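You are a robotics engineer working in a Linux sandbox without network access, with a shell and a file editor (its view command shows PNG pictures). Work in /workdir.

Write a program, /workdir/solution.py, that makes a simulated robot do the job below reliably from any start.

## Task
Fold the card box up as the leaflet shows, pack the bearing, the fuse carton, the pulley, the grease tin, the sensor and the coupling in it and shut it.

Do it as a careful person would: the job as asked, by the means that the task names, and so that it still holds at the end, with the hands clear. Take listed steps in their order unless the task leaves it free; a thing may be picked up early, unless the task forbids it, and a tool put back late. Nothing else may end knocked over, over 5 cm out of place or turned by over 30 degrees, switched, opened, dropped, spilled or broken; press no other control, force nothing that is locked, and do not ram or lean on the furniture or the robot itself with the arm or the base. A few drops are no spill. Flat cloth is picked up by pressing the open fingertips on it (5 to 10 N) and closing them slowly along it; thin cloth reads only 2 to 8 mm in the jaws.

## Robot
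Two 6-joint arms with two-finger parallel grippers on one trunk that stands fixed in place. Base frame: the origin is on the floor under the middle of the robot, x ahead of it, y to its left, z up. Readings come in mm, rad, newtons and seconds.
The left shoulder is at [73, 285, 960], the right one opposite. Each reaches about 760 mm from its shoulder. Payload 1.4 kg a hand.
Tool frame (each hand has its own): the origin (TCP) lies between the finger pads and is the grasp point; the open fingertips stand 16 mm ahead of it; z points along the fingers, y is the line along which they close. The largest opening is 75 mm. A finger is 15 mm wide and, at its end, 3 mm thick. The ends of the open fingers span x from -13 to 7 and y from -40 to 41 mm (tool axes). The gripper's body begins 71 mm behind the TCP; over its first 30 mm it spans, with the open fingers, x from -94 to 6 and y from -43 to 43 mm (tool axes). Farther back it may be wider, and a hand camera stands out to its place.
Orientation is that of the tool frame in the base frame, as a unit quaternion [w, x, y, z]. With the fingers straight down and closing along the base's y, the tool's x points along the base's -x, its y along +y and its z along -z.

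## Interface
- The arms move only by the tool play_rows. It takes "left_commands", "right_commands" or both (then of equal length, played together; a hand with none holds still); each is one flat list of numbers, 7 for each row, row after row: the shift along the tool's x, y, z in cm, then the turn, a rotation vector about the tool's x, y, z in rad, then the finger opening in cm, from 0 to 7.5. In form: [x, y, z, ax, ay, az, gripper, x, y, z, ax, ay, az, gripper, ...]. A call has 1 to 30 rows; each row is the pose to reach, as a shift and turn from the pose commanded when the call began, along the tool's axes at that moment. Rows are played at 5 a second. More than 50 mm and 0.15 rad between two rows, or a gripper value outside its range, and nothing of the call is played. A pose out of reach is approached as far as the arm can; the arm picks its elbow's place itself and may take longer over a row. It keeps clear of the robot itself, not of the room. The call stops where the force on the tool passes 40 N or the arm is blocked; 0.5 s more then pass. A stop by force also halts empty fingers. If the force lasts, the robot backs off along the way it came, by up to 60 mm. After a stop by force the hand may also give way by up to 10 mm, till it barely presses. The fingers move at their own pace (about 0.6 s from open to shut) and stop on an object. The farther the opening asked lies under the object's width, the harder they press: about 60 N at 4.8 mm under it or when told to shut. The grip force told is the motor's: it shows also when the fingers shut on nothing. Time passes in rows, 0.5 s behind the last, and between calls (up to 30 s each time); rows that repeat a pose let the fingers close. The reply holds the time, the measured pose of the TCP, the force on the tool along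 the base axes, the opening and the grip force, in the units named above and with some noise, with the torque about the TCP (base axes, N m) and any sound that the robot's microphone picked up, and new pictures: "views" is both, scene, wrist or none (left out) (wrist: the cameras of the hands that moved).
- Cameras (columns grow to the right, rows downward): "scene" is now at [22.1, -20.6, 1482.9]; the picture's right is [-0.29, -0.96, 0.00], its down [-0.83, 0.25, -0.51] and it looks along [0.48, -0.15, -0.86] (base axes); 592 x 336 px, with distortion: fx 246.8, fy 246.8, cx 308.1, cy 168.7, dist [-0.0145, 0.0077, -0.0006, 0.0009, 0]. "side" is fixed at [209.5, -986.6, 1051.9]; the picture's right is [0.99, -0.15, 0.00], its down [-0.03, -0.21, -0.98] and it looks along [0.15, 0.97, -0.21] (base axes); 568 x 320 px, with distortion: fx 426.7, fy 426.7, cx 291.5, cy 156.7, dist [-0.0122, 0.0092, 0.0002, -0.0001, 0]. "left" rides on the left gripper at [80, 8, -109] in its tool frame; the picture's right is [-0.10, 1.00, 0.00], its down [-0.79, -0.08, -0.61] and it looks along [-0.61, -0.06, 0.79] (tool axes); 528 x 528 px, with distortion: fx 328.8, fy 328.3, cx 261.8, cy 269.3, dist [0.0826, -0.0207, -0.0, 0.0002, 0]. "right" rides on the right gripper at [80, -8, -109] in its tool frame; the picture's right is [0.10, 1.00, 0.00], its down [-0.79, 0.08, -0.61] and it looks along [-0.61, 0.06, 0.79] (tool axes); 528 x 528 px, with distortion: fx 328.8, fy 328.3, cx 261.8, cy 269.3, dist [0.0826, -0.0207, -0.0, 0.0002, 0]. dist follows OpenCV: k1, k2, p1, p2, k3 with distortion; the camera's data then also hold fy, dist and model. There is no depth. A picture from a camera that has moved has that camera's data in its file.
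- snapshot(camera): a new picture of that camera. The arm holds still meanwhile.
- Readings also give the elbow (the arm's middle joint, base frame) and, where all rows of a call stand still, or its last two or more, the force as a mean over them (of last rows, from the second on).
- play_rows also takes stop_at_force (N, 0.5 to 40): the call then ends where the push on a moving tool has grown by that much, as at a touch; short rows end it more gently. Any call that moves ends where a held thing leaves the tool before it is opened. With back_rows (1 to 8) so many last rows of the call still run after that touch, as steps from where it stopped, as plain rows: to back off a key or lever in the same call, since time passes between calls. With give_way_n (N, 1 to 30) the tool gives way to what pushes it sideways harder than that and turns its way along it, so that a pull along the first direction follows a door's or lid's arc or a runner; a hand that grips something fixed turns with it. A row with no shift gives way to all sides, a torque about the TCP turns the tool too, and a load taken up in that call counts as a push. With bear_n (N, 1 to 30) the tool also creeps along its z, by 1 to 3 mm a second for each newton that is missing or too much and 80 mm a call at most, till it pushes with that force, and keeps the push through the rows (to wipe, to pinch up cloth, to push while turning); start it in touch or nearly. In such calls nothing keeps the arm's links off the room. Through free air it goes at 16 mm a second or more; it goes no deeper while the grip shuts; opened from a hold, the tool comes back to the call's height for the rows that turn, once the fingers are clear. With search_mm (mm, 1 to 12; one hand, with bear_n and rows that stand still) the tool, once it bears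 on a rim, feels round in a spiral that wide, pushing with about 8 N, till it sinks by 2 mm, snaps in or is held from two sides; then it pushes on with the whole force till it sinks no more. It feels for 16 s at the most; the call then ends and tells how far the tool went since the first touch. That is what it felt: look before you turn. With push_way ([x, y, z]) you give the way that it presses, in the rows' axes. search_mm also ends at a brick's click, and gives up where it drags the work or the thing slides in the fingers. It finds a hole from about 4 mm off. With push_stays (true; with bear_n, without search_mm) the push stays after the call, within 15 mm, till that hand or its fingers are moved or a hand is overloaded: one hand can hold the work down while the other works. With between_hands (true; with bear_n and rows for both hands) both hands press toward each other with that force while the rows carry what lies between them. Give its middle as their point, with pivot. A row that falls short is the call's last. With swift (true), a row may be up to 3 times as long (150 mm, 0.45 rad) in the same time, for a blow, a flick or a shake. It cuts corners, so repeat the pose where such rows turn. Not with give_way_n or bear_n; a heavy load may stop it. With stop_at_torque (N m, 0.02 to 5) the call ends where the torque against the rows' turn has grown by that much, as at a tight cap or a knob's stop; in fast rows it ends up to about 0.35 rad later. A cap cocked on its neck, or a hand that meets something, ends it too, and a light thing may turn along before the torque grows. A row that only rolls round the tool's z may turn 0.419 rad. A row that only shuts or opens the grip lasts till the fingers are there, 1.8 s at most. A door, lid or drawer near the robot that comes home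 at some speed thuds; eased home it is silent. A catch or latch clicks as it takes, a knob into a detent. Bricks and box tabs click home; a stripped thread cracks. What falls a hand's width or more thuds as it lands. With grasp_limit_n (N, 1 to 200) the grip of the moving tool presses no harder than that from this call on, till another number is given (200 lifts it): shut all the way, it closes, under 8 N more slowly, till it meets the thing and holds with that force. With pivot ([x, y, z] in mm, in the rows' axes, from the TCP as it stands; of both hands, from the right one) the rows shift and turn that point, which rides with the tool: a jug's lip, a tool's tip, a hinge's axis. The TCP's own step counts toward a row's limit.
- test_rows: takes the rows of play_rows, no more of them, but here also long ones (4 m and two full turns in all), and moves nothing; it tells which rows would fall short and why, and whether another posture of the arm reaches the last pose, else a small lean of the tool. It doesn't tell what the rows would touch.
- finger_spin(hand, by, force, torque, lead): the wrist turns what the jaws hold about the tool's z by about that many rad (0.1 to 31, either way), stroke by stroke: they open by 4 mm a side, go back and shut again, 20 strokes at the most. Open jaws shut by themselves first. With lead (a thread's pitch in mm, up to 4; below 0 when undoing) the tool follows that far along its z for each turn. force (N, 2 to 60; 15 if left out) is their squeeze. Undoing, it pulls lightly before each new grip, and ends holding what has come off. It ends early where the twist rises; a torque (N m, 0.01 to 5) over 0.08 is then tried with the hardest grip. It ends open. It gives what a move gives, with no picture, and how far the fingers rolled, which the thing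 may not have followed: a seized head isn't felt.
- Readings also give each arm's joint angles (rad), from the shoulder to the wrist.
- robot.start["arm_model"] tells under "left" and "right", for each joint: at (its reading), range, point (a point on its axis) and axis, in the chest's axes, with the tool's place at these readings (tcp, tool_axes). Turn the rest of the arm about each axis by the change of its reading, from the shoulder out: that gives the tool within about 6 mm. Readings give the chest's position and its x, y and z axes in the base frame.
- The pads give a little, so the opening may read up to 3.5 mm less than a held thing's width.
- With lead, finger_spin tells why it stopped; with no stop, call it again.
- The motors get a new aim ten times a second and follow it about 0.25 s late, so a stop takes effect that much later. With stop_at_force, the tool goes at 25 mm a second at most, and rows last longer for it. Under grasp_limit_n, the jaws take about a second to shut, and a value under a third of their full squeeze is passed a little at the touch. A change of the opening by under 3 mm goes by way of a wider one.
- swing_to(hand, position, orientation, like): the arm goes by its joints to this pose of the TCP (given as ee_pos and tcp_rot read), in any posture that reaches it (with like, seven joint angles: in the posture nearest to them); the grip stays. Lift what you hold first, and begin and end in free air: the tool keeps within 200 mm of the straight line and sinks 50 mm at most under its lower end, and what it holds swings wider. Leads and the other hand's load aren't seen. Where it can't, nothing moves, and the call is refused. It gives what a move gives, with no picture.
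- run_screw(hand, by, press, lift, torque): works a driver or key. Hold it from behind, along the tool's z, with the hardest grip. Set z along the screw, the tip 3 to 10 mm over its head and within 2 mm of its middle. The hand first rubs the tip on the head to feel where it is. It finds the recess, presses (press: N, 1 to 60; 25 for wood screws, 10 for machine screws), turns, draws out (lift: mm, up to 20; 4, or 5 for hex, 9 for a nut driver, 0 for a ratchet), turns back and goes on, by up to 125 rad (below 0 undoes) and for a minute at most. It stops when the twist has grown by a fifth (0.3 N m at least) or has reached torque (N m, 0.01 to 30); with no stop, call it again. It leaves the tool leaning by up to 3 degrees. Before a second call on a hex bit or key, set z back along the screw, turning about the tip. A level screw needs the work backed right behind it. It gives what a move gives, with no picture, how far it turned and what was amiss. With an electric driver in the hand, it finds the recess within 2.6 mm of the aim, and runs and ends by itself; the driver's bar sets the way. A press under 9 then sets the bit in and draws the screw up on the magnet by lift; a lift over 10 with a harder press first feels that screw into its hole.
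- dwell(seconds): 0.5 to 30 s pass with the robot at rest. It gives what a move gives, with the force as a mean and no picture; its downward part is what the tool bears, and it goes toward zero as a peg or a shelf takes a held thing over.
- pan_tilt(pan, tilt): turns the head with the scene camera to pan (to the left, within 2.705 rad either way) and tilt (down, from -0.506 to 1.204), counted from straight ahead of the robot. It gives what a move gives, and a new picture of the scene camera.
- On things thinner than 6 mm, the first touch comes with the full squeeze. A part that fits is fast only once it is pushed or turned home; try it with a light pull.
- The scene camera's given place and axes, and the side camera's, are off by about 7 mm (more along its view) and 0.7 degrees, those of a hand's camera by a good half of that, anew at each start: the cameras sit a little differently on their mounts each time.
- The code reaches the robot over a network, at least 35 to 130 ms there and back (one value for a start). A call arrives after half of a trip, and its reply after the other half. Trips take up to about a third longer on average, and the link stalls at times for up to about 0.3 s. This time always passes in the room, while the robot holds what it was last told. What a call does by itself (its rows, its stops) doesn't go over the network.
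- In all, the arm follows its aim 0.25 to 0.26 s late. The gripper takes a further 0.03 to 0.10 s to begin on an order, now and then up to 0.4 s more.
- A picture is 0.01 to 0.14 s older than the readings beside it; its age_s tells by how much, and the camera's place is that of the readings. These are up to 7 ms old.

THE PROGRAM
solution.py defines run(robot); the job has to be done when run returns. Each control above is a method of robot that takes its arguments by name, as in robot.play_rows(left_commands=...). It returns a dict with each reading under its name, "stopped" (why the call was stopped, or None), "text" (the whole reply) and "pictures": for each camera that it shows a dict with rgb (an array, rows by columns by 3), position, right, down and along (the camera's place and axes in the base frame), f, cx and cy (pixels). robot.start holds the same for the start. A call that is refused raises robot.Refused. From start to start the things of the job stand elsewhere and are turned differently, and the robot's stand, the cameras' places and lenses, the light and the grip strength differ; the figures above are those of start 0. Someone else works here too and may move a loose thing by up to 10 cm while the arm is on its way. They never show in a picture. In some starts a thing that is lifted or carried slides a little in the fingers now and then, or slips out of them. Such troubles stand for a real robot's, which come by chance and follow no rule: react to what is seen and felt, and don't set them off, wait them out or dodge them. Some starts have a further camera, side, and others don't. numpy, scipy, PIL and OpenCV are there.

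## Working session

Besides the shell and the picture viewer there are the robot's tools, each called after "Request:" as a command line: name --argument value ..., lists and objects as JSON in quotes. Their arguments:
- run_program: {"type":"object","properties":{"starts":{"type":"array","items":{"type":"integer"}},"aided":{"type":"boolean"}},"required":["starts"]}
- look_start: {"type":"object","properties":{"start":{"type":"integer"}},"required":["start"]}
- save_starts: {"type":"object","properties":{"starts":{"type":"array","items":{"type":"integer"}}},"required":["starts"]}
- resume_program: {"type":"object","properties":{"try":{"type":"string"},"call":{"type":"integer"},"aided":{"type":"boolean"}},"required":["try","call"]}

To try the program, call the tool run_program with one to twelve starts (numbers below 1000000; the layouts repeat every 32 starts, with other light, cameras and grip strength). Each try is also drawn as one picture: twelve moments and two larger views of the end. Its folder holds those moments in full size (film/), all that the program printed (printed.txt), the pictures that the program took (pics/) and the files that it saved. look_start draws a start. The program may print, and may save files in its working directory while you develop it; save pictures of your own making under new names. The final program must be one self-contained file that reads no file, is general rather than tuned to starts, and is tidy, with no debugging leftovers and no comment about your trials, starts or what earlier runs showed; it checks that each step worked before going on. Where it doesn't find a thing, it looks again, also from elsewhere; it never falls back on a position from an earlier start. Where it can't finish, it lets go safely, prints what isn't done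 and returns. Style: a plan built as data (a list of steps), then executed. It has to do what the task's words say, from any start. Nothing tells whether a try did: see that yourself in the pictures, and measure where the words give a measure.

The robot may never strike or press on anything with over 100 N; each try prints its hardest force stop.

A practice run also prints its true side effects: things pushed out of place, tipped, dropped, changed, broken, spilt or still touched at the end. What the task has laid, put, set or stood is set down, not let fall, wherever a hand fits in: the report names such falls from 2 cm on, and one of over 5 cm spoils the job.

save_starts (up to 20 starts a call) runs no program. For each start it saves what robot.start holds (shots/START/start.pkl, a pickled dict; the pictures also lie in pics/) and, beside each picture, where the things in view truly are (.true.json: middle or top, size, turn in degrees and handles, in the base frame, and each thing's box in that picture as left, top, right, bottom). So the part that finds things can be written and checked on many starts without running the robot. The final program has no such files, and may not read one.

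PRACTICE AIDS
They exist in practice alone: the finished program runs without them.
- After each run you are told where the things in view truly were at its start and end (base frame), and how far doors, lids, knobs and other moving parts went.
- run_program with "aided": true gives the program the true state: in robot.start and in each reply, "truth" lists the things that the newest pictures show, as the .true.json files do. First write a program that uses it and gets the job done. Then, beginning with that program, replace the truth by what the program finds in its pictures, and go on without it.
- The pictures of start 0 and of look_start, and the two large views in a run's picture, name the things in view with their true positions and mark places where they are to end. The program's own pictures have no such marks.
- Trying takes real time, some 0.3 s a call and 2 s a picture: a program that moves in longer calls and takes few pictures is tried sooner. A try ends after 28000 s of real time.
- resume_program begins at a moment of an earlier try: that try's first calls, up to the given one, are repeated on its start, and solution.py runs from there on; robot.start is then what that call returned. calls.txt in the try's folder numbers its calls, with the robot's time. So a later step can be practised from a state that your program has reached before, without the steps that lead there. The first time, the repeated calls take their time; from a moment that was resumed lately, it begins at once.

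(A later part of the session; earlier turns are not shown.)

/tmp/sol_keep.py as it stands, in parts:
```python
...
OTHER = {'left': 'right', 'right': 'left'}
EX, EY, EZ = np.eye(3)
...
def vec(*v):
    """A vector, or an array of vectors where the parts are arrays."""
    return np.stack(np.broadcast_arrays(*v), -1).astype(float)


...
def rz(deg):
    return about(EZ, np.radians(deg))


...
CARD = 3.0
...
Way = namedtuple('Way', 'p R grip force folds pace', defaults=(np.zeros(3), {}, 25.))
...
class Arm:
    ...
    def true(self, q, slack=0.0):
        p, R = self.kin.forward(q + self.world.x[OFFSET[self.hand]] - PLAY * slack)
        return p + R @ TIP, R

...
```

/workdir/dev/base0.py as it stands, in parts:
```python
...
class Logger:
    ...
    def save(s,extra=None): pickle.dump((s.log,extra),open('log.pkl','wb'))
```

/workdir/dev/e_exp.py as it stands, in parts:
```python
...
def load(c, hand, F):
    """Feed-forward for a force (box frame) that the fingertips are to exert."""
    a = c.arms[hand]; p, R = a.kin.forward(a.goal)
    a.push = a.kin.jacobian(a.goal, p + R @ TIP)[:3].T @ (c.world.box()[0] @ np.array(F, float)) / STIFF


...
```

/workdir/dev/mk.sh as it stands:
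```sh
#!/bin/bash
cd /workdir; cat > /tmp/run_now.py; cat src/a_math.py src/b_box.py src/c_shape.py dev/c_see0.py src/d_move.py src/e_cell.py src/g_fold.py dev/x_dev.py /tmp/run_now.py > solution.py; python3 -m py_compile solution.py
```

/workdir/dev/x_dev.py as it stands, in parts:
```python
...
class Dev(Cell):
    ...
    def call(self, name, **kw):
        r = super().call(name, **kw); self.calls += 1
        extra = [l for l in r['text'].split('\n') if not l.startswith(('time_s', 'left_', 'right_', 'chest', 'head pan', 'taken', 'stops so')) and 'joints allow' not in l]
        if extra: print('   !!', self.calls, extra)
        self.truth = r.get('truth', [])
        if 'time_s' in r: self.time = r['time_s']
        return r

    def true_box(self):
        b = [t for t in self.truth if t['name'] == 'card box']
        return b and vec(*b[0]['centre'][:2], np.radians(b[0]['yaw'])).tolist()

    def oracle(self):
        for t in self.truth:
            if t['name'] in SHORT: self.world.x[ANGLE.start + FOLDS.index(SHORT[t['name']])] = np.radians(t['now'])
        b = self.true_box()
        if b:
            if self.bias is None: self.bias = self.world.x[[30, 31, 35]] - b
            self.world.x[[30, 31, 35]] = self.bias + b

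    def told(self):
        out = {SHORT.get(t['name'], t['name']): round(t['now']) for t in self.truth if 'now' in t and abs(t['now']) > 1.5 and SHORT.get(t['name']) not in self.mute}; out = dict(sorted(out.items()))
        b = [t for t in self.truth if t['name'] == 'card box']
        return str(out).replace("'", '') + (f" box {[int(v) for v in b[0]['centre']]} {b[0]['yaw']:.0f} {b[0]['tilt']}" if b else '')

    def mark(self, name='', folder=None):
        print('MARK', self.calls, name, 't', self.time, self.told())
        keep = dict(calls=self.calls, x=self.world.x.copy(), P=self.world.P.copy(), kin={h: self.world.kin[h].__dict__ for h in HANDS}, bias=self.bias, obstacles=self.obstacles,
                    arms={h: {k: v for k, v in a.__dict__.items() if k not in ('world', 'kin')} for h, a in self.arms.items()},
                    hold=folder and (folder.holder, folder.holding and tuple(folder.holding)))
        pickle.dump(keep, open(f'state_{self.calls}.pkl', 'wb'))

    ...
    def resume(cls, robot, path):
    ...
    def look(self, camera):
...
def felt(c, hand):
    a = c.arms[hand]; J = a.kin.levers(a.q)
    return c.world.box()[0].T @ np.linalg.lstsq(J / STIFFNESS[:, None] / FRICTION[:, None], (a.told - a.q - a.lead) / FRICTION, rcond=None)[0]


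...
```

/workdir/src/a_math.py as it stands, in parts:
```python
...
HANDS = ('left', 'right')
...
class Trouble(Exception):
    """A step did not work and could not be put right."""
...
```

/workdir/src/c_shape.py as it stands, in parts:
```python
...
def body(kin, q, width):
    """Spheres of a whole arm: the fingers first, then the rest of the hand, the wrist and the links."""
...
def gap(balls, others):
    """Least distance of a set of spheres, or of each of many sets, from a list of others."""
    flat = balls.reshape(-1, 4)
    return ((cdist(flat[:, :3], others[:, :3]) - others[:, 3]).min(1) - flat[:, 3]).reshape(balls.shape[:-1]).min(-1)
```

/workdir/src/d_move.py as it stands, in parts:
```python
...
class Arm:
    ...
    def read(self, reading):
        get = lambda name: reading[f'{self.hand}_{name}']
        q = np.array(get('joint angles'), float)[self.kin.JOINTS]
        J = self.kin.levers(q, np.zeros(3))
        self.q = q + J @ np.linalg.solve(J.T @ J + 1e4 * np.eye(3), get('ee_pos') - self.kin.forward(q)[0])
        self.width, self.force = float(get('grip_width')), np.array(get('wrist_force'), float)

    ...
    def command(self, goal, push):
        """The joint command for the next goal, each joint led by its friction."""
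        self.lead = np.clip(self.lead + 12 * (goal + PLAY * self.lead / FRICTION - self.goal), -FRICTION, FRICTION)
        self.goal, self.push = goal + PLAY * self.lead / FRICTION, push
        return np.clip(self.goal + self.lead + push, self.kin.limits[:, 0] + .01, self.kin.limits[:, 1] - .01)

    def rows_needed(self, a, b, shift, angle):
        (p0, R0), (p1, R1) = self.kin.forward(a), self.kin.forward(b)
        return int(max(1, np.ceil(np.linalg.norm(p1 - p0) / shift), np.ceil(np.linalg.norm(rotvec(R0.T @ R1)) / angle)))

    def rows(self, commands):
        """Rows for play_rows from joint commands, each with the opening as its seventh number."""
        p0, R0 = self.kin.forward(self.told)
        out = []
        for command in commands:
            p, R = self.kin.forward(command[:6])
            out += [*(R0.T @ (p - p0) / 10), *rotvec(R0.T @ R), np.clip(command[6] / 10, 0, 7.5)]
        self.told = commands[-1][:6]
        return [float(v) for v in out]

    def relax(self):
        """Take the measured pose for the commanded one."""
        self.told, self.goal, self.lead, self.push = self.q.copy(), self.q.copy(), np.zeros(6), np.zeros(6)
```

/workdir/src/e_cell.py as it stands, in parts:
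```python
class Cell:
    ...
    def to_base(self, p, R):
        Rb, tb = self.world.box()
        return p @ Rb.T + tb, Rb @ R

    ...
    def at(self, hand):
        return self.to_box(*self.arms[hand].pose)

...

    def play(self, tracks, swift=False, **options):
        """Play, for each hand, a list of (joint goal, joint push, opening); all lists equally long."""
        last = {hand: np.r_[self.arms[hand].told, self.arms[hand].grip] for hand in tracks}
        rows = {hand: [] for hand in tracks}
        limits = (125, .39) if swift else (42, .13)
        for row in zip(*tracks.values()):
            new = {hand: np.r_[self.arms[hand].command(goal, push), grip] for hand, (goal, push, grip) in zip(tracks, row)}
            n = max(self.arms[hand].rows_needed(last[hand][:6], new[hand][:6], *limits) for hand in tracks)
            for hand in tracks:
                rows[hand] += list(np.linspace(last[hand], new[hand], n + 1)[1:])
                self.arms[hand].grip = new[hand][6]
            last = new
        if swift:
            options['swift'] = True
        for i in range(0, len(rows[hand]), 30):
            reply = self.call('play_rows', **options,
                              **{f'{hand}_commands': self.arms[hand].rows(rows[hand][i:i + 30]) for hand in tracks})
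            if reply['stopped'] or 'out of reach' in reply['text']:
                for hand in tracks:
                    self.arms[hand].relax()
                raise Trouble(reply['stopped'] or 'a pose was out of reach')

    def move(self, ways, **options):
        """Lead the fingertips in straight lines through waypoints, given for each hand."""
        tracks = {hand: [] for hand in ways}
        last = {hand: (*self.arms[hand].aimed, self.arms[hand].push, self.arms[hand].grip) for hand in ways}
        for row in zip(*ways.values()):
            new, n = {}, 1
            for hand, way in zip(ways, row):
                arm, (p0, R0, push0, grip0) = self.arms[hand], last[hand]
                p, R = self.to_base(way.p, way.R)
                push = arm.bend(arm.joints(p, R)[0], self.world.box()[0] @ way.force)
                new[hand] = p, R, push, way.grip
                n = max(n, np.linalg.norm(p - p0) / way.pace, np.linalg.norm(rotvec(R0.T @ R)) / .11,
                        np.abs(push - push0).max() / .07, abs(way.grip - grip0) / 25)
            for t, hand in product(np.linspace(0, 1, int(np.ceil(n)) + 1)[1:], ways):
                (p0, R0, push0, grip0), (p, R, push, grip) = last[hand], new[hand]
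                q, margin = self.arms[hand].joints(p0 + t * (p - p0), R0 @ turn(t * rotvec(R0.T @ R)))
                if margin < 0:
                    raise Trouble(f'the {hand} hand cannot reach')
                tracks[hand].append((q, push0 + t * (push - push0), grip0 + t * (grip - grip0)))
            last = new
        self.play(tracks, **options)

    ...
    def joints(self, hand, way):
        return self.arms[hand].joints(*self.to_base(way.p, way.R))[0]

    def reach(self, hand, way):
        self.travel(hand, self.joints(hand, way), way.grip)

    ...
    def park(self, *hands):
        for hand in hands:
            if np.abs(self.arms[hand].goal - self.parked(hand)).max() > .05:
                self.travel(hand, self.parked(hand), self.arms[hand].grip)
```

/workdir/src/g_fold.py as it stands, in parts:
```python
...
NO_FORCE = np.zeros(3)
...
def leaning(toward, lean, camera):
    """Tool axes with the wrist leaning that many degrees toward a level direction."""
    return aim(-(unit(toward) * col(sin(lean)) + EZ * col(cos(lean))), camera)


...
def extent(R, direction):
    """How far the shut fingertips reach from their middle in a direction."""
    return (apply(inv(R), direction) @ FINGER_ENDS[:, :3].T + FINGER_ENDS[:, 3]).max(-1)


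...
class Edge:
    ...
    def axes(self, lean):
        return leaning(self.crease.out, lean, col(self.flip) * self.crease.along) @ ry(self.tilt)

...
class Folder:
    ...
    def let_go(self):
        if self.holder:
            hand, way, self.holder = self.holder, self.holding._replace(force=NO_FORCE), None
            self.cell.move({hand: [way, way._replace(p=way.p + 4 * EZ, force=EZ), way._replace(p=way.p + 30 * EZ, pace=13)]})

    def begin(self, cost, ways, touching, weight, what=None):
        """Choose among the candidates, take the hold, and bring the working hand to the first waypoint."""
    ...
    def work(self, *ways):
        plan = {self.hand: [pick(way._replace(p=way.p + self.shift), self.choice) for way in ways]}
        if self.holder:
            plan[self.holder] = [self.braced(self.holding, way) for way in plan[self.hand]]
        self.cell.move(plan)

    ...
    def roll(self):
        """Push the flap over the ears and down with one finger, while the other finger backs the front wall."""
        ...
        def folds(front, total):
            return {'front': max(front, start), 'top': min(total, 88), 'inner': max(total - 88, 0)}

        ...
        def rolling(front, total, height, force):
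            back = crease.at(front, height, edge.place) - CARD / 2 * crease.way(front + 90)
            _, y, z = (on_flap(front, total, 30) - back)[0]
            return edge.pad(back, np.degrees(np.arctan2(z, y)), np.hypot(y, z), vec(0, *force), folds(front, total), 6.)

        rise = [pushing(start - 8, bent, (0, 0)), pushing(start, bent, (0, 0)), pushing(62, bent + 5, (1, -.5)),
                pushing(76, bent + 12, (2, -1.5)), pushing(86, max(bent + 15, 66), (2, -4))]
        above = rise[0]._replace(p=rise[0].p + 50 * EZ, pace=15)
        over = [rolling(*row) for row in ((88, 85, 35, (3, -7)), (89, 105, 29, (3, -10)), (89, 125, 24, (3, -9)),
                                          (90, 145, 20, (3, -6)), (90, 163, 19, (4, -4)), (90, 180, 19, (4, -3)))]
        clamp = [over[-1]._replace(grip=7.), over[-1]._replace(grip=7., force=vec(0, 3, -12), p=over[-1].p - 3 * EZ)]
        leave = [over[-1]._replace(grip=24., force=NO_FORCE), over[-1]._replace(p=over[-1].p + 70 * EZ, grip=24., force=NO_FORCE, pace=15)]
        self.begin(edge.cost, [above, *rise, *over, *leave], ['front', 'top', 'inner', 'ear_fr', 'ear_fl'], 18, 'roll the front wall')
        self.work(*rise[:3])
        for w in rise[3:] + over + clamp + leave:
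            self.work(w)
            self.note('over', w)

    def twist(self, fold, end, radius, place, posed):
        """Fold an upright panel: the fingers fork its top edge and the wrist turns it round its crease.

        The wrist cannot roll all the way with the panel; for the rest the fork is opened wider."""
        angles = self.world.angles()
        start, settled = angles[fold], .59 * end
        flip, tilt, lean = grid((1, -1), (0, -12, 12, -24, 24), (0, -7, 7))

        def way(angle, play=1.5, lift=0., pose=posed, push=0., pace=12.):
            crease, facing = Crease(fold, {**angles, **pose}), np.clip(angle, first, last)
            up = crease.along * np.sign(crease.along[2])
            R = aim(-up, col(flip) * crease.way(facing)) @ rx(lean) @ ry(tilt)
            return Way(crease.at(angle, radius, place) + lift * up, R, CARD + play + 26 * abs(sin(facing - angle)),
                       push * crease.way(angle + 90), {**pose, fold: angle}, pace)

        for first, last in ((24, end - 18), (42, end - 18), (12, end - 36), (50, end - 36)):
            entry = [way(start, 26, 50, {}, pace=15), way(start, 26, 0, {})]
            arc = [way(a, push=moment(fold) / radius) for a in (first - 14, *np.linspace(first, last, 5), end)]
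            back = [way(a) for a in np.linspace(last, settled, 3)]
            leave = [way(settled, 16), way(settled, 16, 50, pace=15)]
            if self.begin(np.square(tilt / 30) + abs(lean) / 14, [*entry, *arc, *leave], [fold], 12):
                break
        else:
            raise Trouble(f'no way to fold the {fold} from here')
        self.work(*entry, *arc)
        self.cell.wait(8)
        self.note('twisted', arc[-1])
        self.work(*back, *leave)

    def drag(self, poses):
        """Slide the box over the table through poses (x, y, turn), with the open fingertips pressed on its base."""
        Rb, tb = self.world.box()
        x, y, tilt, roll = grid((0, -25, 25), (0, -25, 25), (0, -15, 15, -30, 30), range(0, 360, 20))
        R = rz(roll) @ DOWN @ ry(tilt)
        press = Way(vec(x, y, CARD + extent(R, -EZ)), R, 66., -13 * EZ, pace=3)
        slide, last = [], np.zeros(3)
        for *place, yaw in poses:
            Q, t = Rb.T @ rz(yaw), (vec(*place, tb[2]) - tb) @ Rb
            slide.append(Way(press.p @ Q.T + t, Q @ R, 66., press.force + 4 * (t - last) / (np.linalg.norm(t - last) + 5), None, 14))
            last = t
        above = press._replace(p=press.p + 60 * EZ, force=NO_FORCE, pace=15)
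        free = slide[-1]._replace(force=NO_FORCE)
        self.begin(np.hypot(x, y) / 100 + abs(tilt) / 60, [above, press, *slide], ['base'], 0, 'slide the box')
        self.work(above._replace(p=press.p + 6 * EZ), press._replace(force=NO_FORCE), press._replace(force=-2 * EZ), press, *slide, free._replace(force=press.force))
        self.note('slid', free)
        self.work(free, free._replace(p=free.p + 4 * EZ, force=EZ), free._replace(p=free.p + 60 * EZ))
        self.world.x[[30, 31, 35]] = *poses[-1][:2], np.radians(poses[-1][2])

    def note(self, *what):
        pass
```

```bash
cd /workdir && python3 - <<'E'
s=open('src/e_cell.py').read()
a=s.index("    def play(self"); b=s.index("    def move(self")
s=s[:a]+'''    def play(self, tracks, swift=False, **options):
        """Play, for each hand, a list of (joint goal, joint push, opening); all lists equally long."""
        arms = [self.arms[hand] for hand in tracks]
        todo = [np.array([np.r_[arm.command(goal, push), grip] for arm, (goal, push, grip) in zip(arms, row)]) for row in zip(*tracks.values())]
        limits = (125, .39) if swift else (42, .13)
        if swift:
            options['swift'] = True
        for _ in range(40):
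            rows = [np.array([np.r_[arm.told, arm.grip] for arm in arms])]
            for row in todo:
                n = max(arm.rows_needed(a[:6], b[:6], *limits) for arm, a, b in zip(arms, rows[-1], row))
                rows += list(np.linspace(rows[-1], row, n + 1)[1:])
            now, todo = np.array(rows[1:31]), rows[31:]
            reply = self.call('play_rows', **options, **{f'{arm.hand}_commands': arm.rows(now[:, i]) for i, arm in enumerate(arms)})
            if reply['stopped'] and 'held thing left' in reply['stopped']:
                todo = rows[int(re.search(r'row (\\d+)', reply['text'])[1]):]
                self.stopped(arms)
                for arm in arms:
                    arm.told = arm.q.copy()
            elif reply['stopped'] or 'out of reach' in reply['text']:
                for arm in arms:
                    arm.relax()
                raise Trouble(reply['stopped'] or 'a pose was out of reach')
            if not todo:
                break

'''+s[b:]
open('src/e_cell.py','w').write(s)
s=open('src/d_move.py').read()
s=s.replace("        self.told = commands[-1][:6]\n","        self.told, self.grip = commands[-1][:6], commands[-1][6]\n")
open('src/d_move.py','w').write(s)
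s=open('src/a_math.py').read()
s="import re\n"+s
open('src/a_math.py','w').write(s)
s=open('dev/x_dev.py').read()
s=s.replace("    def true_box(self):","""    def stopped(self, arms):
        print('   stop:', [(a.hand, a.force, felt(self, a.hand), a.width) for a in arms])

    def true_box(self):""")
open('dev/x_dev.py','w').write(s)
s=open('src/g_fold.py').read()
s=s.replace("press.force + 4 * (t - last) / (np.linalg.norm(t - last) + 5)","press.force + 4.8 * (t - last) / (np.linalg.norm(t - last) + 1)")
open('src/g_fold.py','w').write(s)
E
cat > /tmp/r.py <<'E'
def run(robot):
    c, f = Dev.resume(robot, '/workdir/runs/036_start30/state_181.pkl'); c.mute = ('ear_br', 'ear_bl')
    f.roll(); c.oracle(); print(c.heard); c.look(f.hand); c.mark('rolled', f)
    f.let_go(); c.park(*HANDS); c.look('scene'); c.mark('front', f)
E
dev/mk.sh < /tmp/r.py && timeout 500 python3 -u dev/fake.py 30 2>&1 | grep -v "^ [0-9]" | cut -c1-200 | grep -v '^  '| grep -v MARK | tail
```

```text
> roll the front wall: left cost 0.32 p [ -12 -138   57] z [ 34  38 -86] x [-94  14 -31] hold [36  0  5] [-43 -20 -88] [ 72 -66 -21] 4.3s

cpu 5.1055216789245605
```

Request:
resume_program --try "036_start30" --call 181 --aided true

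```text
start 30: the program ran to its end; ended at 739 s after 22 calls; force stops 0; side effects: none; picture: runs/037_start30/film.png
truly, at the start (base frame, mm): card box middle [422.0, 59.0, 741.0], turned -92.0 degrees; bearing middle [550.0, -186.0, 752.0], turned 177.0 degrees; card box inside top [424.0, 59.0, 743.0], turned -92.0 degrees; fuse carton middle [461.0, -174.0, 753.0], turned 168.0 degrees; pulley middle [539.0, -265.0, 754.0], turned 172.0 degrees; grease tin middle [450.0, -253.0, 753.0], turned -176.0 degrees; sensor middle [524.0, -344.0, 753.0], turned 175.0 degrees; coupling middle [439.0, -332.0, 755.0], turned 172.0 degrees; card box inner wall middle [265.0, 65.0, 741.0], turned to 0.0 degrees (shut 90.0, open 0.0); card box wall top middle [293.0, 64.0, 741.0], turned to -0.0 degrees (shut 90.0, open 0.0); card box front wall middle [321.0, 63.0, 741.0], turned to -0.0 degrees (shut 90.0, open 0.0); card box right front ear middle [316.0, -53.0, 741.0], turned to -0.0 degrees (shut 90.0, open 0.0); card box right side middle [418.0, -57.0, 741.0], turned to 0.0 degrees (shut 90.0, open 0.0); card box left front ear middle [323.0, 179.0, 741.0], turned to -0.0 degrees (shut 90.0, open 0.0); spares tray middle [495.0, -259.0, 746.0], turned 172.0 degrees; card box left side middle [426.0, 176.0, 741.0], turned to 0.0 degrees (shut 90.0, open 0.0)
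truly, at the end (base frame, mm): card box middle [432.0, 86.0, 742.0], turned -89.0 degrees; bearing middle [550.0, -186.0, 752.0], turned 177.0 degrees; card box inside top [433.0, 86.0, 743.0], turned -89.0 degrees; fuse carton middle [461.0, -174.0, 753.0], turned 168.0 degrees; pulley middle [539.0, -265.0, 754.0], turned 172.0 degrees; grease tin middle [450.0, -253.0, 753.0], turned -176.0 degrees; sensor middle [524.0, -344.0, 753.0], turned 175.0 degrees; coupling middle [439.0, -332.0, 755.0], turned 172.0 degrees; spares tray middle [495.0, -259.0, 746.0], turned 172.0 degrees; card box left front ear middle [355.0, 149.0, 769.0], turned to 85.0 degrees (shut 90.0, open 0.0); card box left side middle [430.0, 180.0, 766.0], turned to 83.2 degrees (shut 90.0, open 0.0); card box inner wall middle [345.0, 84.0, 802.0], turned to 32.0 degrees (shut 90.0, open 0.0); card box wall top middle [326.0, 83.0, 783.0], turned to 57.4 degrees (shut 90.0, open 0.0); card box leaflet middle [645.0, 556.0, 873.0], turned -70.0 degrees; card box front wall middle [340.0, 84.0, 761.0], turned to 51.4 degrees (shut 90.0, open 0.0)
truly, parts that move: card box inner wall turns from 90 (shut) to 0 (open) degrees: 0 at the start, -1.6 to 60.1 on the way, 32 at the end; card box wall top turns from 90 (shut) to 0 (open) degrees: -0 at the start, -0 to 98.6 on the way, 57.4 at the end; card box front wall turns from 90 (shut) to 0 (open) degrees: -0 at the start, -0 to 91 on the way, 51.4 at the end; card box right front ear turns from 90 (shut) to 0 (open) degrees: -0 at the start, -5.2 to 146.8 on the way, 86.9 at the end; card box right side turns from 90 (shut) to 0 (open) degrees: 0 at the start, 0 to 91.6 on the way, 85.3 at the end; card box left front ear turns from 90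 (shut) to 0 (open) degrees: -0 at the start, -10.7 to 143.6 on the way, 85 at the end; card box left side turns from 90 (shut) to 0 (open) degrees: 0 at the start, 0 to 91.6 on the way, 83.2 at the end; card box back wall turns from 90 (shut) to 0 (open) degrees: 0.1 at the start, 0 to 0.2 on the way, 0 at the end
88 over left at [-12.5 -59.6  34.4] err [-0.5  0.2 -3.4] felt [-0.7  0.9 -6.1] w 40.3 {ear_fl: 96, ear_fr: 96, front: 91, inner: 13, side_l: 92, side_r: 92, top: 97} box [428, 91, 741] -89 0
   !! 189 ['stopped in row 2 (left hand): the held thing left the tool; the commanded pose is now the measured one']
   stop: [('left', array([ 0.2, -0.1,  2.3]), array([-0.6,  1.4, -6.5]), 38.4), ('right', array([-1.6, -0.9,  0.9]), array([  1.9,  -1.7, -16.6]), 0.0)]
 190 over left at [-12.2 -59.7  28.5] err [-0.2  1.9 -2. ] felt [-0.6  1.1 -5.6] w 34.1 {ear_fl: 92, ear_fr: 92, front: 90, inner: 30, side_l: 92, side_r: 92, top: 99} box [431, 90, 741] -90 0
   !! 191 ['stopped in row 2 (left hand): the held thing left the tool; the commanded pose is now the measured one']
   stop: [('left', array([ 2.5, -2.2, -0.2]), array([-0.2,  2. , -4.9]), 30.0), ('right', array([-1.7, -2.2,  0.8]), array([  2.3,  -1.6, -16.6]), 0.0)]
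 192 over left at [-12.2 -61.7  23.7] err [-0.2  2.9 -0.7] felt [ 0.2  2.4 -5.3] w 27.8 {ear_fl: 90, ear_fr: 90, front: 90, inner: 46, side_l: 91, side_r: 91, top: 98} box [431, 90, 741] -90 0
 193 over left at [-12.7 -64.7  22.4] err [-0.7  4.1  0.8] felt [ 0.4  3.2 -3.7] w 20.4 {ear_fl: 90, ear_fr: 90, front: 90, inner: 58, side_l: 91, side_r: 91, top: 98} box [432, 90, 741] -90 0
 194 over left at [-12.8 -64.8  22.7] err [-0.8  8.3  2. ] felt [ 0.5  2.5 -1.8] w 19.7 {ear_fl: 90, ear_fr: 90, front: 90, inner: 59, side_l: 91, side_r: 91, top: 98} box [432, 90, 741] -90 0
 195 over left at [-12.9 -64.7  22.7] err [-0.9  8.4  2. ] felt [ 0.5  2.5 -1.8] w 19.7 {ear_fl: 90, ear_fr: 90, front: 90, inner: 59, side_l: 91, side_r: 91, top: 98} box [432, 90, 741] -90 0
 196 over left at [-12.4 -65.4  22. ] err [-0.4  7.7  4.3] felt [  0.8   2.6 -13.3] w 19.4 {ear_fl: 90, ear_fr: 90, front: 90, inner: 59, side_l: 91, side_r: 91, top: 98} box [432, 90, 741] -90 0
 197 over left at [-11.9 -64.1  17.2] err [ 0.1  9.  -3.5] felt [-0.3 -2.4  4.9] w 24.0 {ear_fl: 90, ear_fr: 90, front: 89, inner: 60, side_l: 91, side_r: 91, top: 97} box [432, 90, 741] -90 0
 198 over left at [-13.9 -73.6  88.5] err [-1.9 -0.5 -2.2] felt [ 0.2 -0.1  0.9] w 23.5 {ear_fl: 85, ear_fr: 87, front: 52, inner: 32, side_l: 83, side_r: 85, top: 57} box [431, 90, 741] -89 0

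MARK 199 rolled t 730.2 {ear_fl: 85, ear_fr: 87, front: 52, inner: 32, side_r: 85, top: 57} box [431, 90, 741] -89 0
MARK 203 front t 739.0 {ear_fl: 85, front: 51, inner: 32, side_l: 83, top: 57} box [432, 86, 742] -89 0
```

```bash
cd /workdir && python3 - <<'E'
s=open('src/g_fold.py').read()
a=s.index("        over = [rolling(*row)"); b=s.index("    def twist(self")
s=s[:a]+'''        def squeezing(lean, gap, grip, down):
            p = crease.at(90, 18, edge.place) + (gap - CARD) / 2 * EY
            return Way(p, edge.axes(lean), grip, vec(0, 3, -down), folds(90, 180), 6.)

        over = [rolling(*row) for row in ((88, 85, 35, (2, -6)), (89, 105, 29, (2, -8)), (89, 125, 26, (2, -7)), (90, 145, 24, (2, -4)))]
        clamp = [squeezing(-4, 22, 22., 0), squeezing(-4, 20, 6., 0), squeezing(4, 18, 6., 0), squeezing(12, 14, 6., 0), squeezing(0, 10, 6., 0), squeezing(0, 10, 6., 10)]
        leave = [squeezing(0, 10, 24., 0), squeezing(0, 10, 24., 0)]
        leave[-1] = leave[-1]._replace(p=leave[-1].p + 70 * EZ, force=NO_FORCE, pace=15)
        self.begin(edge.cost, [above, *rise, *over, *leave], ['front', 'top', 'inner', 'ear_fr', 'ear_fl'], 18, 'roll the front wall')
        self.work(*rise, *over)
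        for i, w in enumerate(clamp + leave):
            self.work(w)
            self.note(f"over {self.cell.reply[self.hand + '_grasp_force']}", w)
            if i == 1:
                self.cell.look('left'), self.cell.look('right')

'''+s[b:]
open('src/g_fold.py','w').write(s)
E
dev/mk.sh < /tmp/r.py && timeout 500 python3 -u dev/fake.py 30 2>&1 | grep -v "^ [0-9]" | cut -c1-200 | grep -v '^  '| grep -v MARK | tail
```

```text
> roll the front wall: left cost 0.32 p [ -12 -138   57] z [ 34  38 -86] x [-94  14 -31] hold [36  0  5] [-43 -20 -88] [ 72 -66 -21] 3.9s

cpu 5.285852670669556
```

Request:
resume_program --try "036_start30" --call 181 --aided true

```text
start 30: the program ran to its end; ended at 740 s after 20 calls; force stops 0; side effects: none; picture: runs/038_start30/film.png
truly, at the start (base frame, mm): card box middle [422.0, 59.0, 741.0], turned -92.0 degrees; bearing middle [550.0, -186.0, 752.0], turned 177.0 degrees; card box inside top [424.0, 59.0, 743.0], turned -92.0 degrees; fuse carton middle [461.0, -174.0, 753.0], turned 168.0 degrees; pulley middle [539.0, -265.0, 754.0], turned 172.0 degrees; grease tin middle [450.0, -253.0, 753.0], turned -176.0 degrees; sensor middle [524.0, -344.0, 753.0], turned 175.0 degrees; coupling middle [439.0, -332.0, 755.0], turned 172.0 degrees; card box inner wall middle [265.0, 65.0, 741.0], turned to 0.0 degrees (shut 90.0, open 0.0); card box wall top middle [293.0, 64.0, 741.0], turned to -0.0 degrees (shut 90.0, open 0.0); card box front wall middle [321.0, 63.0, 741.0], turned to -0.0 degrees (shut 90.0, open 0.0); card box right front ear middle [316.0, -53.0, 741.0], turned to -0.0 degrees (shut 90.0, open 0.0); card box right side middle [418.0, -57.0, 741.0], turned to 0.0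 degrees (shut 90.0, open 0.0); card box left front ear middle [323.0, 179.0, 741.0], turned to -0.0 degrees (shut 90.0, open 0.0); spares tray middle [495.0, -259.0, 746.0], turned 172.0 degrees; card box left side middle [426.0, 176.0, 741.0], turned to 0.0 degrees (shut 90.0, open 0.0)
truly, at the end (base frame, mm): card box middle [432.0, 86.0, 741.0], turned -88.0 degrees; bearing middle [550.0, -186.0, 752.0], turned 177.0 degrees; card box inside top [434.0, 86.0, 743.0], turned -88.0 degrees; fuse carton middle [461.0, -174.0, 753.0], turned 168.0 degrees; pulley middle [539.0, -265.0, 754.0], turned 172.0 degrees; grease tin middle [450.0, -253.0, 753.0], turned -176.0 degrees; sensor middle [524.0, -344.0, 753.0], turned 175.0 degrees; coupling middle [439.0, -332.0, 755.0], turned 172.0 degrees; spares tray middle [495.0, -259.0, 746.0], turned 172.0 degrees; card box left front ear middle [355.0, 149.0, 769.0], turned to 85.0 degrees (shut 90.0, open 0.0); card box left side middle [429.0, 180.0, 766.0], turned to 83.9 degrees (shut 90.0, open 0.0); card box inner wall middle [351.0, 84.0, 793.0], turned to 58.8 degrees (shut 90.0, open 0.0); card box wall top middle [326.0, 83.0, 784.0], turned to 53.9 degrees (shut 90.0, open 0.0); card box leaflet middle [645.0, 556.0, 873.0], turned -70.0 degrees; card box front wall middle [340.0, 83.0, 761.0], turned to 52.0 degrees (shut 90.0, open 0.0)
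truly, parts that move: card box inner wall turns from 90 (shut) to 0 (open) degrees: 0 at the start, 0 to 109.7 on the way, 58.8 at the end; card box wall top turns from 90 (shut) to 0 (open) degrees: -0 at the start, -0 to 98.3 on the way, 53.9 at the end; card box front wall turns from 90 (shut) to 0 (open) degrees: -0 at the start, -0 to 90.6 on the way, 52 at the end; card box right front ear turns from 90 (shut) to 0 (open) degrees: -0 at the start, -0 to 92.7 on the way, 86.9 at the end; card box right side turns from 90 (shut) to 0 (open) degrees: 0 at the start, 0 to 91.5 on the way, 85.3 at the end; card box left front ear turns from 90 (shut) to 0 (open) degrees: -0 at the start, -0 to 92.6 on the way, 85 at the end; card box left side turns from 90 (shut) to 0 (open) degrees: 0 at the start, 0 to 90.9 on the way, 83.9 at the end; card box right back ear turns from 90 (shut) to 0 (open) degrees: 83 at the start, 83 to 83 on the way, 83 at the end
> roll the front wall: left cost 0.32 p [ -12 -138   57] z [ 34  38 -86] x [-94  14 -31] hold [36  0  5] [-43 -20 -88] [ 72 -66 -21] 3.9s
   !! 184 ['stopped in row 27 (left hand): the held thing left the tool; the commanded pose is now the measured one']
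   stop: [('left', array([ 1.4, -0.2,  1.1]), array([-1.5, -0.5,  2.8]), 30.0), ('right', array([-2.9, -0.9,  0.5]), array([  1.7,  -0.8, -16.7]), 0.0)]
   !! 186 ['stopped in row 2 (left hand): the held thing left the tool; the commanded pose is now the measured one']
   stop: [('left', array([ 2.4, -1.6,  0.7]), array([ 0.3,  3.1, -0.8]), 25.7), ('right', array([-5.5, -4.1, -0.1]), array([  2.4,  -1.4, -15.9]), 0.0)]
 187 over 5.4 left at [-11.1 -65.5  26.2] err [0.9 1.5 6.7] felt [ 0.7  3.2 -3.4] w 22.8 {ear_fl: 90, ear_fr: 91, front: 90, inner: 56, side_l: 91, side_r: 91, top: 98} box [431, 91, 741] -89 0
 188 over 43.1 left at [ -9.9 -66.9  26.8] err [2.1 1.1 7.3] felt [ 1.1  3.2 -3.6] w 16.6 {ear_fl: 93, ear_fr: 93, front: 91, inner: 84, side_l: 91, side_r: 91, top: 80} box [431, 90, 741] -89 0
 191 over 28.6 left at [-11.5 -68.   27.6] err [0.5 1.  8.1] felt [ 1.5  4.8 -7.7] w 9.8 {ear_fl: 90, ear_fr: 90, front: 90, inner: 108, side_l: 88, side_r: 88, top: 70} box [431, 90, 741] -89 0
 192 over 51.2 left at [-10.9 -67.3  28.9] err [1.1 3.7 9.4] felt [ 1.8  6.  -8.8] w 12.2 {ear_fl: 90, ear_fr: 90, front: 90, inner: 110, side_l: 88, side_r: 88, top: 64} box [431, 90, 742] -89 0
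 193 over 27.5 left at [-10.  -70.2  26.8] err [2.  2.8 7.3] felt [ 0.6  3.4 -4.3] w 9.1 {ear_fl: 90, ear_fr: 90, front: 90, inner: 110, side_l: 88, side_r: 88, top: 69} box [431, 90, 741] -89 0
 194 over 27.2 left at [-10.1 -70.2  26.3] err [1.9 2.8 6.8] felt [  0.6   3.4 -13.5] w 9.1 {ear_fl: 90, ear_fr: 90, front: 90, inner: 110, side_l: 88, side_r: 88, top: 69} box [431, 90, 741] -89 0
 195 over 2.4 left at [ -8.3 -65.1  24.8] err [3.7 7.9 5.3] felt [ 0.1  2.5 -2.5] w 21.8 {ear_fl: 90, ear_fr: 90, front: 89, inner: 85, side_l: 88, side_r: 88, top: 72} box [432, 90, 741] -89 0
 196 over 0.1 left at [-14.9 -72.9  87.6] err [-2.9  0.1 -1.9] felt [-0.1 -0.1  0.9] w 24.0 {ear_fl: 85, ear_fr: 87, front: 52, inner: 59, side_l: 84, side_r: 85, top: 54} box [432, 90, 741] -89 0

MARK 197 rolled t 731.0 {ear_fl: 85, ear_fr: 87, front: 52, inner: 59, side_l: 84, side_r: 85, top: 54} box [432, 90, 741] -89 0
MARK 201 front t 739.8 {ear_fl: 85, front: 52, inner: 59, side_l: 84, top: 54} box [432, 86, 741] -88 0
```

```bash
cd /workdir && ls runs/038_start30/*.png && python3 -c "
from PIL import Image
ims=[Image.open('runs/038_start30/'+n) for n in ('p189_left.png','p190_right.png')]
o=Image.new('RGB',(1056,528)); [o.paste(i,(528*k,0)) for k,i in enumerate(ims)]; o.resize((1584,792),Image.LANCZOS).save('/tmp/a.png')"; ls pics runs/00[3-6]*/*.png | head -40
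```

```text
runs/038_start30/film.png
runs/038_start30/p189_left.png
runs/038_start30/p190_right.png
runs/038_start30/p197_left.png
runs/038_start30/p201_scene.png
runs/003_start3/film.png
runs/004_start3/film.png
runs/005_start3/film.png
runs/006_start30/film.png
runs/006_start30/p003_scene.png
runs/006_start30/p005_left.png
runs/006_start30/p007_left.png
runs/006_start30/p009_left.png
runs/006_start30/p011_left.png
runs/006_start30/p013_left.png
runs/006_start30/p016_right.png
runs/006_start30/p018_right.png
runs/006_start30/p020_right.png
runs/006_start30/p022_right.png
runs/006_start30/p024_right.png
runs/006_start30/p070_left.png

pics:
```

View /tmp/a.png

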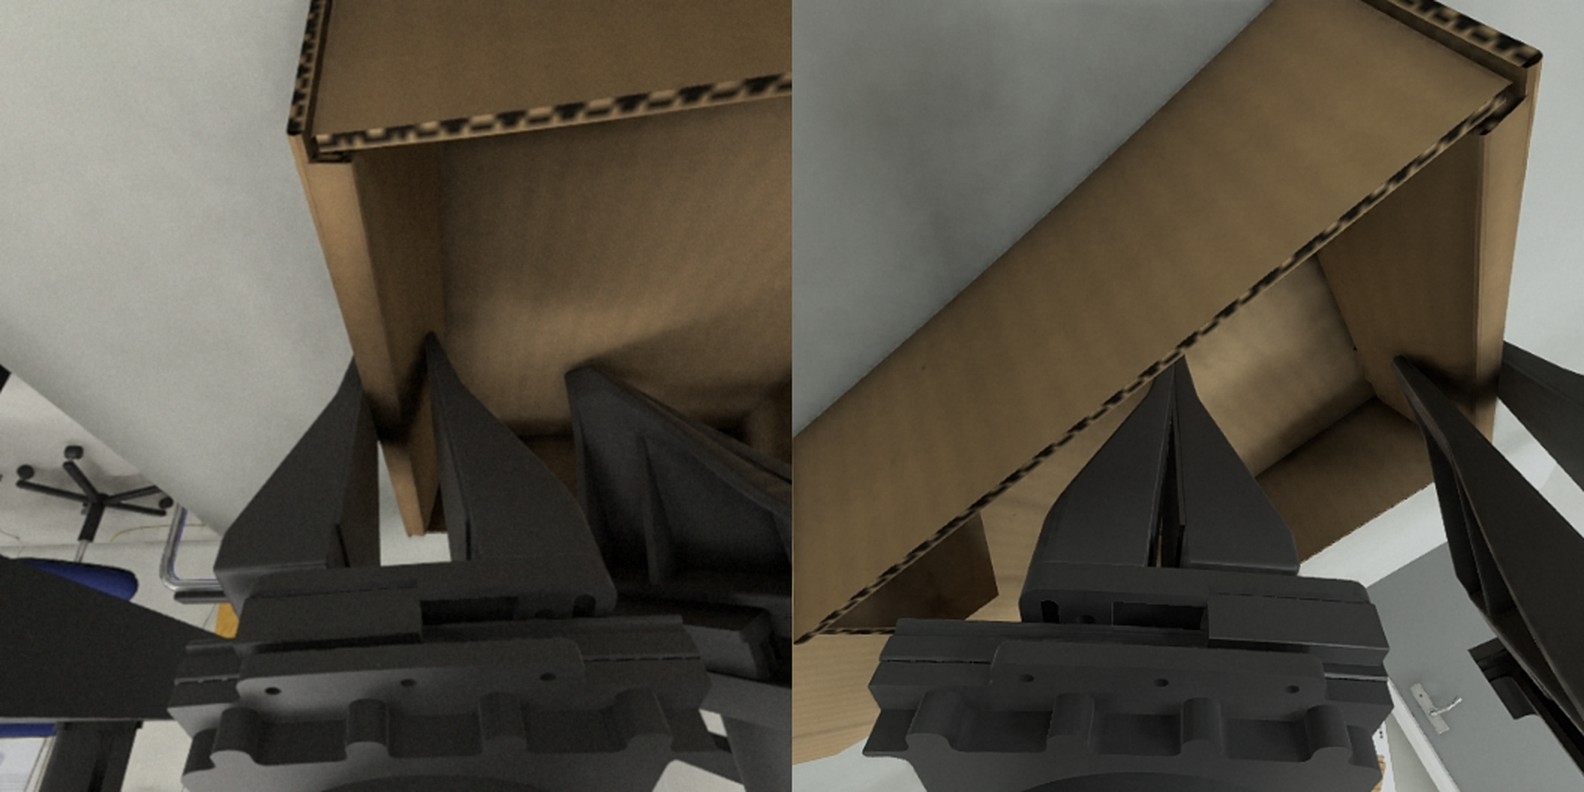

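```bash
cd /workdir && python3 - <<'E'
import json
d=json.load(open([f for f in __import__('glob').glob('shots/30/pics/*scene*.true.json')][0]))
for t in (d if isinstance(d,list) else d.get('things',d)):
    if 'card box' in t['name']: print({k:v for k,v in t.items() if k not in('box',)})
E
cat > /tmp/r.py <<'E'
def run(robot):
    c, f = Dev.resume(robot, '/workdir/runs/036_start30/state_181.pkl'); c.mute = ('ear_br', 'ear_bl')
    f.roll(); c.oracle(); print(c.heard); c.look(f.hand); c.mark('rolled', f)
    f.let_go(); c.park(*HANDS); c.look('scene'); c.mark('front', f)
E
python3 - <<'E'
s=open('/workdir/src/g_fold.py').read()
a=s.index("        clamp = [squeezing"); b=s.index("    def twist(self")
s=s[:a]+'''        clamp = [squeezing(-4, 22, 22., 0), squeezing(-4, 20, 3., 0), squeezing(4, 18, 3., 0), squeezing(0, 10, 3., 0), squeezing(-8, 10, 3., 0), squeezing(-16, 10, 3., 0), squeezing(0, 10, 3., 0)]
        leave = [squeezing(0, 10, 24., 0), squeezing(0, 10, 24., 0)]
        leave[-1] = leave[-1]._replace(p=leave[-1].p + 70 * EZ, force=NO_FORCE, pace=15)
        self.begin(edge.cost, [above, *rise, *over, *leave], ['front', 'top', 'inner', 'ear_fr', 'ear_fl'], 18, 'roll the front wall')
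        self.work(*rise, *over)
        for i, w in enumerate(clamp):
            self.work(w)
            self.note(f"over {self.cell.reply[self.hand + '_grasp_force']}", w)
        self.cell.mark('clamped', self)
        self.cell.oracle()
        self.let_go()
        other = OTHER[self.hand]
        for place, lean, roll in product((55, 70), (8, 16, 24), (0, 20, -20, 40, -40, 60)):
            R = leaning(EX, lean, rz(roll) @ -EY)
            press = Way(vec(place, -72, 54 + extent(R, -EZ)), R, 0., -12 * EZ, pace=3)
            q, margin = self.cell.arms[other].joints(*self.cell.to_base(press.p, press.R))
            g = gap(self.cell.arms[other].body(q, 0), self.cell.arms[self.hand].body())
            if margin > .1 and g > 12:
                break
        print('press', place, lean, roll, g)
        self.cell.reach(other, press._replace(p=press.p + 30 * EZ, force=NO_FORCE))
        self.cell.move({other: [press._replace(p=press.p + 5 * EZ, force=NO_FORCE, pace=10), press._replace(force=NO_FORCE)]})
        self.work(squeezing(0, 10, 10., 0))
        for force in (4, 10, 15, 20, 24):
            self.cell.move({other: [press._replace(force=-force * EZ)]})
            print(force, self.cell.at(other)[0], felt(self.cell, other), self.cell.told())
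        self.cell.look(other)
        self.work(leave[0])
        print(self.cell.told())
        self.cell.move({other: [press._replace(force=NO_FORCE), press._replace(p=press.p + 60 * EZ, force=NO_FORCE, pace=12)]})
        self.work(leave[1])

'''+s[b:]
open('/workdir/src/g_fold.py','w').write(s)
E
dev/mk.sh < /tmp/r.py && timeout 500 python3 -u dev/fake.py 30 2>&1 | grep -v "^ [0-9]" | cut -c1-200 | grep -v '^  '| grep -v MARK | tail
```

```text
{'name': 'card box', 'centre': [422.0, 59.0, 741.0], 'size': [183.0, 153.0, 3.0], 'yaw': -92.0, 'tilt': 0, 'foot_top_z': [740.0, 743.0]}
{'name': 'card box inside', 'top': [424.0, 59.0, 743.0], 'size': [156.0, 116.0], 'yaw': -92.0}
{'name': 'card box inner wall', 'centre': [265.0, 65.0, 741.0], 'handles': [[249.0, 65.0, 741.0]], 'moves': 'turns', 'axis': [0.03, 1.0, 0.0], 'pivot': [290.0, 64.0, 741.0], 'now': 0.0, 'shut_open': [90.0, 0.0]}
{'name': 'card box wall top', 'centre': [293.0, 64.0, 741.0], 'moves': 'turns', 'axis': [0.03, 1.0, 0.0], 'pivot': [296.0, 64.0, 741.0], 'now': -0.0, 'shut_open': [90.0, 0.0]}
{'name': 'card box front wall', 'centre': [321.0, 63.0, 741.0], 'moves': 'turns', 'axis': [0.03, 1.0, 0.0], 'pivot': [345.0, 62.0, 741.0], 'now': -0.0, 'shut_open': [90.0, 0.0]}
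{'name': 'card box right front ear', 'centre': [316.0, -53.0, 741.0], 'handles': [[293.0, -48.0, 741.0]], 'moves': 'turns', 'axis': [0.03, 1.0, 0.0], 'pivot': [345.0, -55.0, 741.0], 'now': -0.0, 'shut_open': [90.0, 0.0]}
{'name': 'card box right side', 'centre': [418.0, -57.0, 741.0], 'moves': 'turns', 'axis': [-1.0, 0.03, 0.0], 'pivot': [419.0, -32.0, 741.0], 'now': 0.0, 'shut_open': [90.0, 0.0]}
{'name': 'card box left front ear', 'centre': [323.0, 179.0, 741.0], 'handles': [[300.0, 170.0, 741.0]], 'moves': 'turns', 'axis': [0.03, 1.0, 0.0], 'pivot': [353.0, 179.0, 741.0], 'now': -0.0, 'shut_open': [90.0, 0.0]}
{'name': 'card box left side', 'centre': [426.0, 176.0, 741.0], 'moves': 'turns', 'axis': [1.0, -0.03, 0.0], 'pivot': [425.0, 151.0, 741.0], 'now': 0.0, 'shut_open': [90.0, 0.0]}
> roll the front wall: left cost 0.32 p [ -12 -138   57] z [ 34  38 -86] x [-94  14 -31] hold [36  0  5] [-43 -20 -88] [ 72 -66 -21] 3.7s
press 70 16 -40 13.616051074838992
4 [ 69.1 -71.6  55.2] [-0.  0. -4.] {}
10 [ 69.1 -71.5  55.2] [ -0.   0. -10.] {}
15 [ 69.1 -71.5  55.2] [ -0.   0. -15.] {}
20 [ 69.1 -71.5  55.2] [ -0.    0.  -20.1] {}
24 [ 69.1 -71.5  55.2] [ -0.    0.  -24.1] {}
{}

cpu 6.397153854370117
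```

Request:
resume_program --try "036_start30" --call 181 --aided true

```text
start 30: the program ran to its end; ended at 754 s after 30 calls; force stops 0; side effects: spares leaflet on the floor; picture: runs/039_start30/film.png
truly, at the start (base frame, mm): card box middle [422.0, 59.0, 741.0], turned -92.0 degrees; bearing middle [550.0, -186.0, 752.0], turned 177.0 degrees; card box inside top [424.0, 59.0, 743.0], turned -92.0 degrees; fuse carton middle [461.0, -174.0, 753.0], turned 168.0 degrees; pulley middle [539.0, -265.0, 754.0], turned 172.0 degrees; grease tin middle [450.0, -253.0, 753.0], turned -176.0 degrees; sensor middle [524.0, -344.0, 753.0], turned 175.0 degrees; coupling middle [439.0, -332.0, 755.0], turned 172.0 degrees; card box inner wall middle [265.0, 65.0, 741.0], turned to 0.0 degrees (shut 90.0, open 0.0); card box wall top middle [293.0, 64.0, 741.0], turned to -0.0 degrees (shut 90.0, open 0.0); card box front wall middle [321.0, 63.0, 741.0], turned to -0.0 degrees (shut 90.0, open 0.0); card box right front ear middle [316.0, -53.0, 741.0], turned to -0.0 degrees (shut 90.0, open 0.0); card box right side middle [418.0, -57.0, 741.0], turned to 0.0 degrees (shut 90.0, open 0.0); card box left front ear middle [323.0, 179.0, 741.0], turned to -0.0 degrees (shut 90.0, open 0.0); spares tray middle [495.0, -259.0, 746.0], turned 172.0 degrees; card box left side middle [426.0, 176.0, 741.0], turned to 0.0 degrees (shut 90.0, open 0.0)
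truly, at the end (base frame, mm): card box middle [309.0, 482.0, 742.0], turned 15.0 degrees; bearing middle [550.0, -186.0, 752.0], turned 177.0 degrees; card box inside top [308.0, 484.0, 743.0], turned 15.0 degrees; fuse carton middle [461.0, -174.0, 753.0], turned 168.0 degrees; pulley middle [539.0, -265.0, 754.0], turned 172.0 degrees; grease tin middle [450.0, -253.0, 753.0], turned -176.0 degrees; sensor middle [524.0, -344.0, 753.0], turned 175.0 degrees; coupling middle [439.0, -332.0, 755.0], turned 172.0 degrees; card box inner wall middle [330.0, 404.0, 792.0], turned to 62.3 degrees (shut 90.0, open 0.0); card box left side middle [219.0, 458.0, 766.0], turned to 86.5 degrees (shut 90.0, open 0.0); card box left front ear middle [267.0, 392.0, 768.0], turned to 84.8 degrees (shut 90.0, open 0.0); card box wall top middle [336.0, 381.0, 784.0], turned to 53.4 degrees (shut 90.0, open 0.0); card box left back ear middle [225.0, 539.0, 768.0], turned to 82.3 degrees (shut 90.0, open 0.0); card box front wall middle [333.0, 394.0, 761.0], turned to 52.8 degrees (shut 90.0, open 0.0); card box right back ear middle [352.0, 574.0, 768.0], turned to 82.4 degrees (shut 90.0, open 0.0); card box right side middle [399.0, 507.0, 766.0], turned to 86.2 degrees (shut 90.0, open 0.0)
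truly, parts that move: card box inner wall turns from 90 (shut) to 0 (open) degrees: 0 at the start, 0 to 112 on the way, 62.3 at the end; card box wall top turns from 90 (shut) to 0 (open) degrees: -0 at the start, -0 to 98.1 on the way, 53.4 at the end; card box front wall turns from 90 (shut) to 0 (open) degrees: -0 at the start, -0 to 90.6 on the way, 52.8 at the end; card box right front ear turns from 90 (shut) to 0 (open) degrees: -0 at the start, -0 to 92.7 on the way, 89.4 at the end; card box right side turns from 90 (shut) to 0 (open) degrees: 0 at the start, 0 to 91.4 on the way, 86.2 at the end; card box left front ear turns from 90 (shut) to 0 (open) degrees: -0 at the start, -0 to 92.6 on the way, 84.8 at the end; card box left side turns from 90 (shut) to 0 (open) degrees: 0 at the start, 0 to 90.8 on the way, 86.5 at the end; card box right back ear turns from 90 (shut) to 0 (open) degrees: 83 at the start, 82.4 to 83 on the way, 82.4 at the end
3, 91, 741] -88 0
 189 over 51.0 left at [ -9.2 -64.3  27.5] err [2.8 3.7 8. ] felt [ 0.5  2.4 -0.9] w 16.8 {ear_fl: 93, ear_fr: 93, front: 91, inner: 81, side_l: 90, side_r: 91, top: 82} box [434, 91, 741] -88 0
 190 over 50.6 left at [ -9.8 -67.   28.4] err [2.2 2.  8.9] felt [ 1.2  4.  -5.7] w 9.6 {ear_fl: 90, ear_fr: 90, front: 90, inner: 108, side_l: 88, side_r: 88, top: 70} box [434, 91, 741] -88 0
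 191 over 51.0 left at [ -9.3 -68.3  27.3] err [2.7 4.7 7.8] felt [ 0.2  2.6 -1.5] w 9.1 {ear_fl: 90, ear_fr: 90, front: 90, inner: 108, side_l: 88, side_r: 88, top: 70} box [434, 91, 741] -88 0
 192 over 51.2 left at [-10.  -69.3  26.5] err [2.  3.7 7. ] felt [-0.1  2.4  1.8] w 9.8 {ear_fl: 90, ear_fr: 90, front: 91, inner: 106, side_l: 88, side_r: 88, top: 75} box [434, 91, 741] -88 0
   !! 193 ['heard: click, click']
 193 over 51.0 left at [-10.1 -69.2  26.4] err [1.9 3.8 6.9] felt [-0.2  2.8  3.7] w 13.2 {ear_fl: 90, ear_fr: 90, front: 91, inner: 100, side_l: 89, side_r: 89, top: 80} box [435, 90, 741] -89 0
 194 over 41.9 left at [ -8.9 -66.7  27.2] err [3.1 6.3 7.7] felt [ 0.9  2.7 -3.3] w 8.6 {ear_fl: 90, ear_fr: 90, front: 90, inner: 112, side_l: 88, side_r: 88, top: 68} box [435, 90, 741] -89 0
MARK 194 clamped t 729.2 {ear_fl: 90, ear_fr: 90, front: 90, inner: 112, side_l: 88, side_r: 88, top: 68} box [435, 90, 741] -89 0
press 70 16 -40 14.504453711161062
4 [ 82.5 -83.3  33.9] [ 1.2 -0.1  4.4] {ear_fl: 90, ear_fr: 90, front: 89, inner: 99, side_l: 88, side_r: 88, top: 73} box [462, 85, 741] -89 0
10 [104.8 -94.6  14.4] [ 0.6 -0.2  4.4] {ear_fl: 90, ear_fr: 90, front: 89, inner: 99, side_l: 88, side_r: 88, top: 73} box [462, 85, 742] -89 0
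15 [ 124.3 -107.    -0.1] [ 0.3 -0.   4.7] {ear_fl: 90, ear_fr: 90, front: 89, inner: 99, side_l: 88, side_r: 88, top: 73} box [462, 85, 742] -89 0
20 [ 123.7 -108.2   -1.1] [ 1.3 -0.4 -0.1] {ear_fl: 90, ear_fr: 90, front: 89, inner: 99, side_l: 88, side_r: 88, top: 73} box [462, 85, 742] -89 0
24 [ 124.  -109.    -2.1] [ 2.2 -0.8 -4.3] {ear_fl: 90, ear_fr: 90, front: 89, inner: 99, side_l: 88, side_r: 88, top: 73} box [462, 85, 742] -89 0
{ear_fl: 89, ear_fr: 89, front: 88, inner: 83, side_l: 88, side_r: 88, top: 69} box [458, 85, 742] -89 0

MARK 208 rolled t 746.9 {ear_fl: 89, front: 87, inner: 81, side_l: 88, side_r: 88, top: 69} box [428, 99, 788] -89 10
   !! 209 ['heard: thud, thud, thud']
MARK 211 front t 753.4 {ear_fl: 85, front: 53, inner: 62, side_l: 86, side_r: 86, top: 53} box [309, 482, 742] 15 0
```

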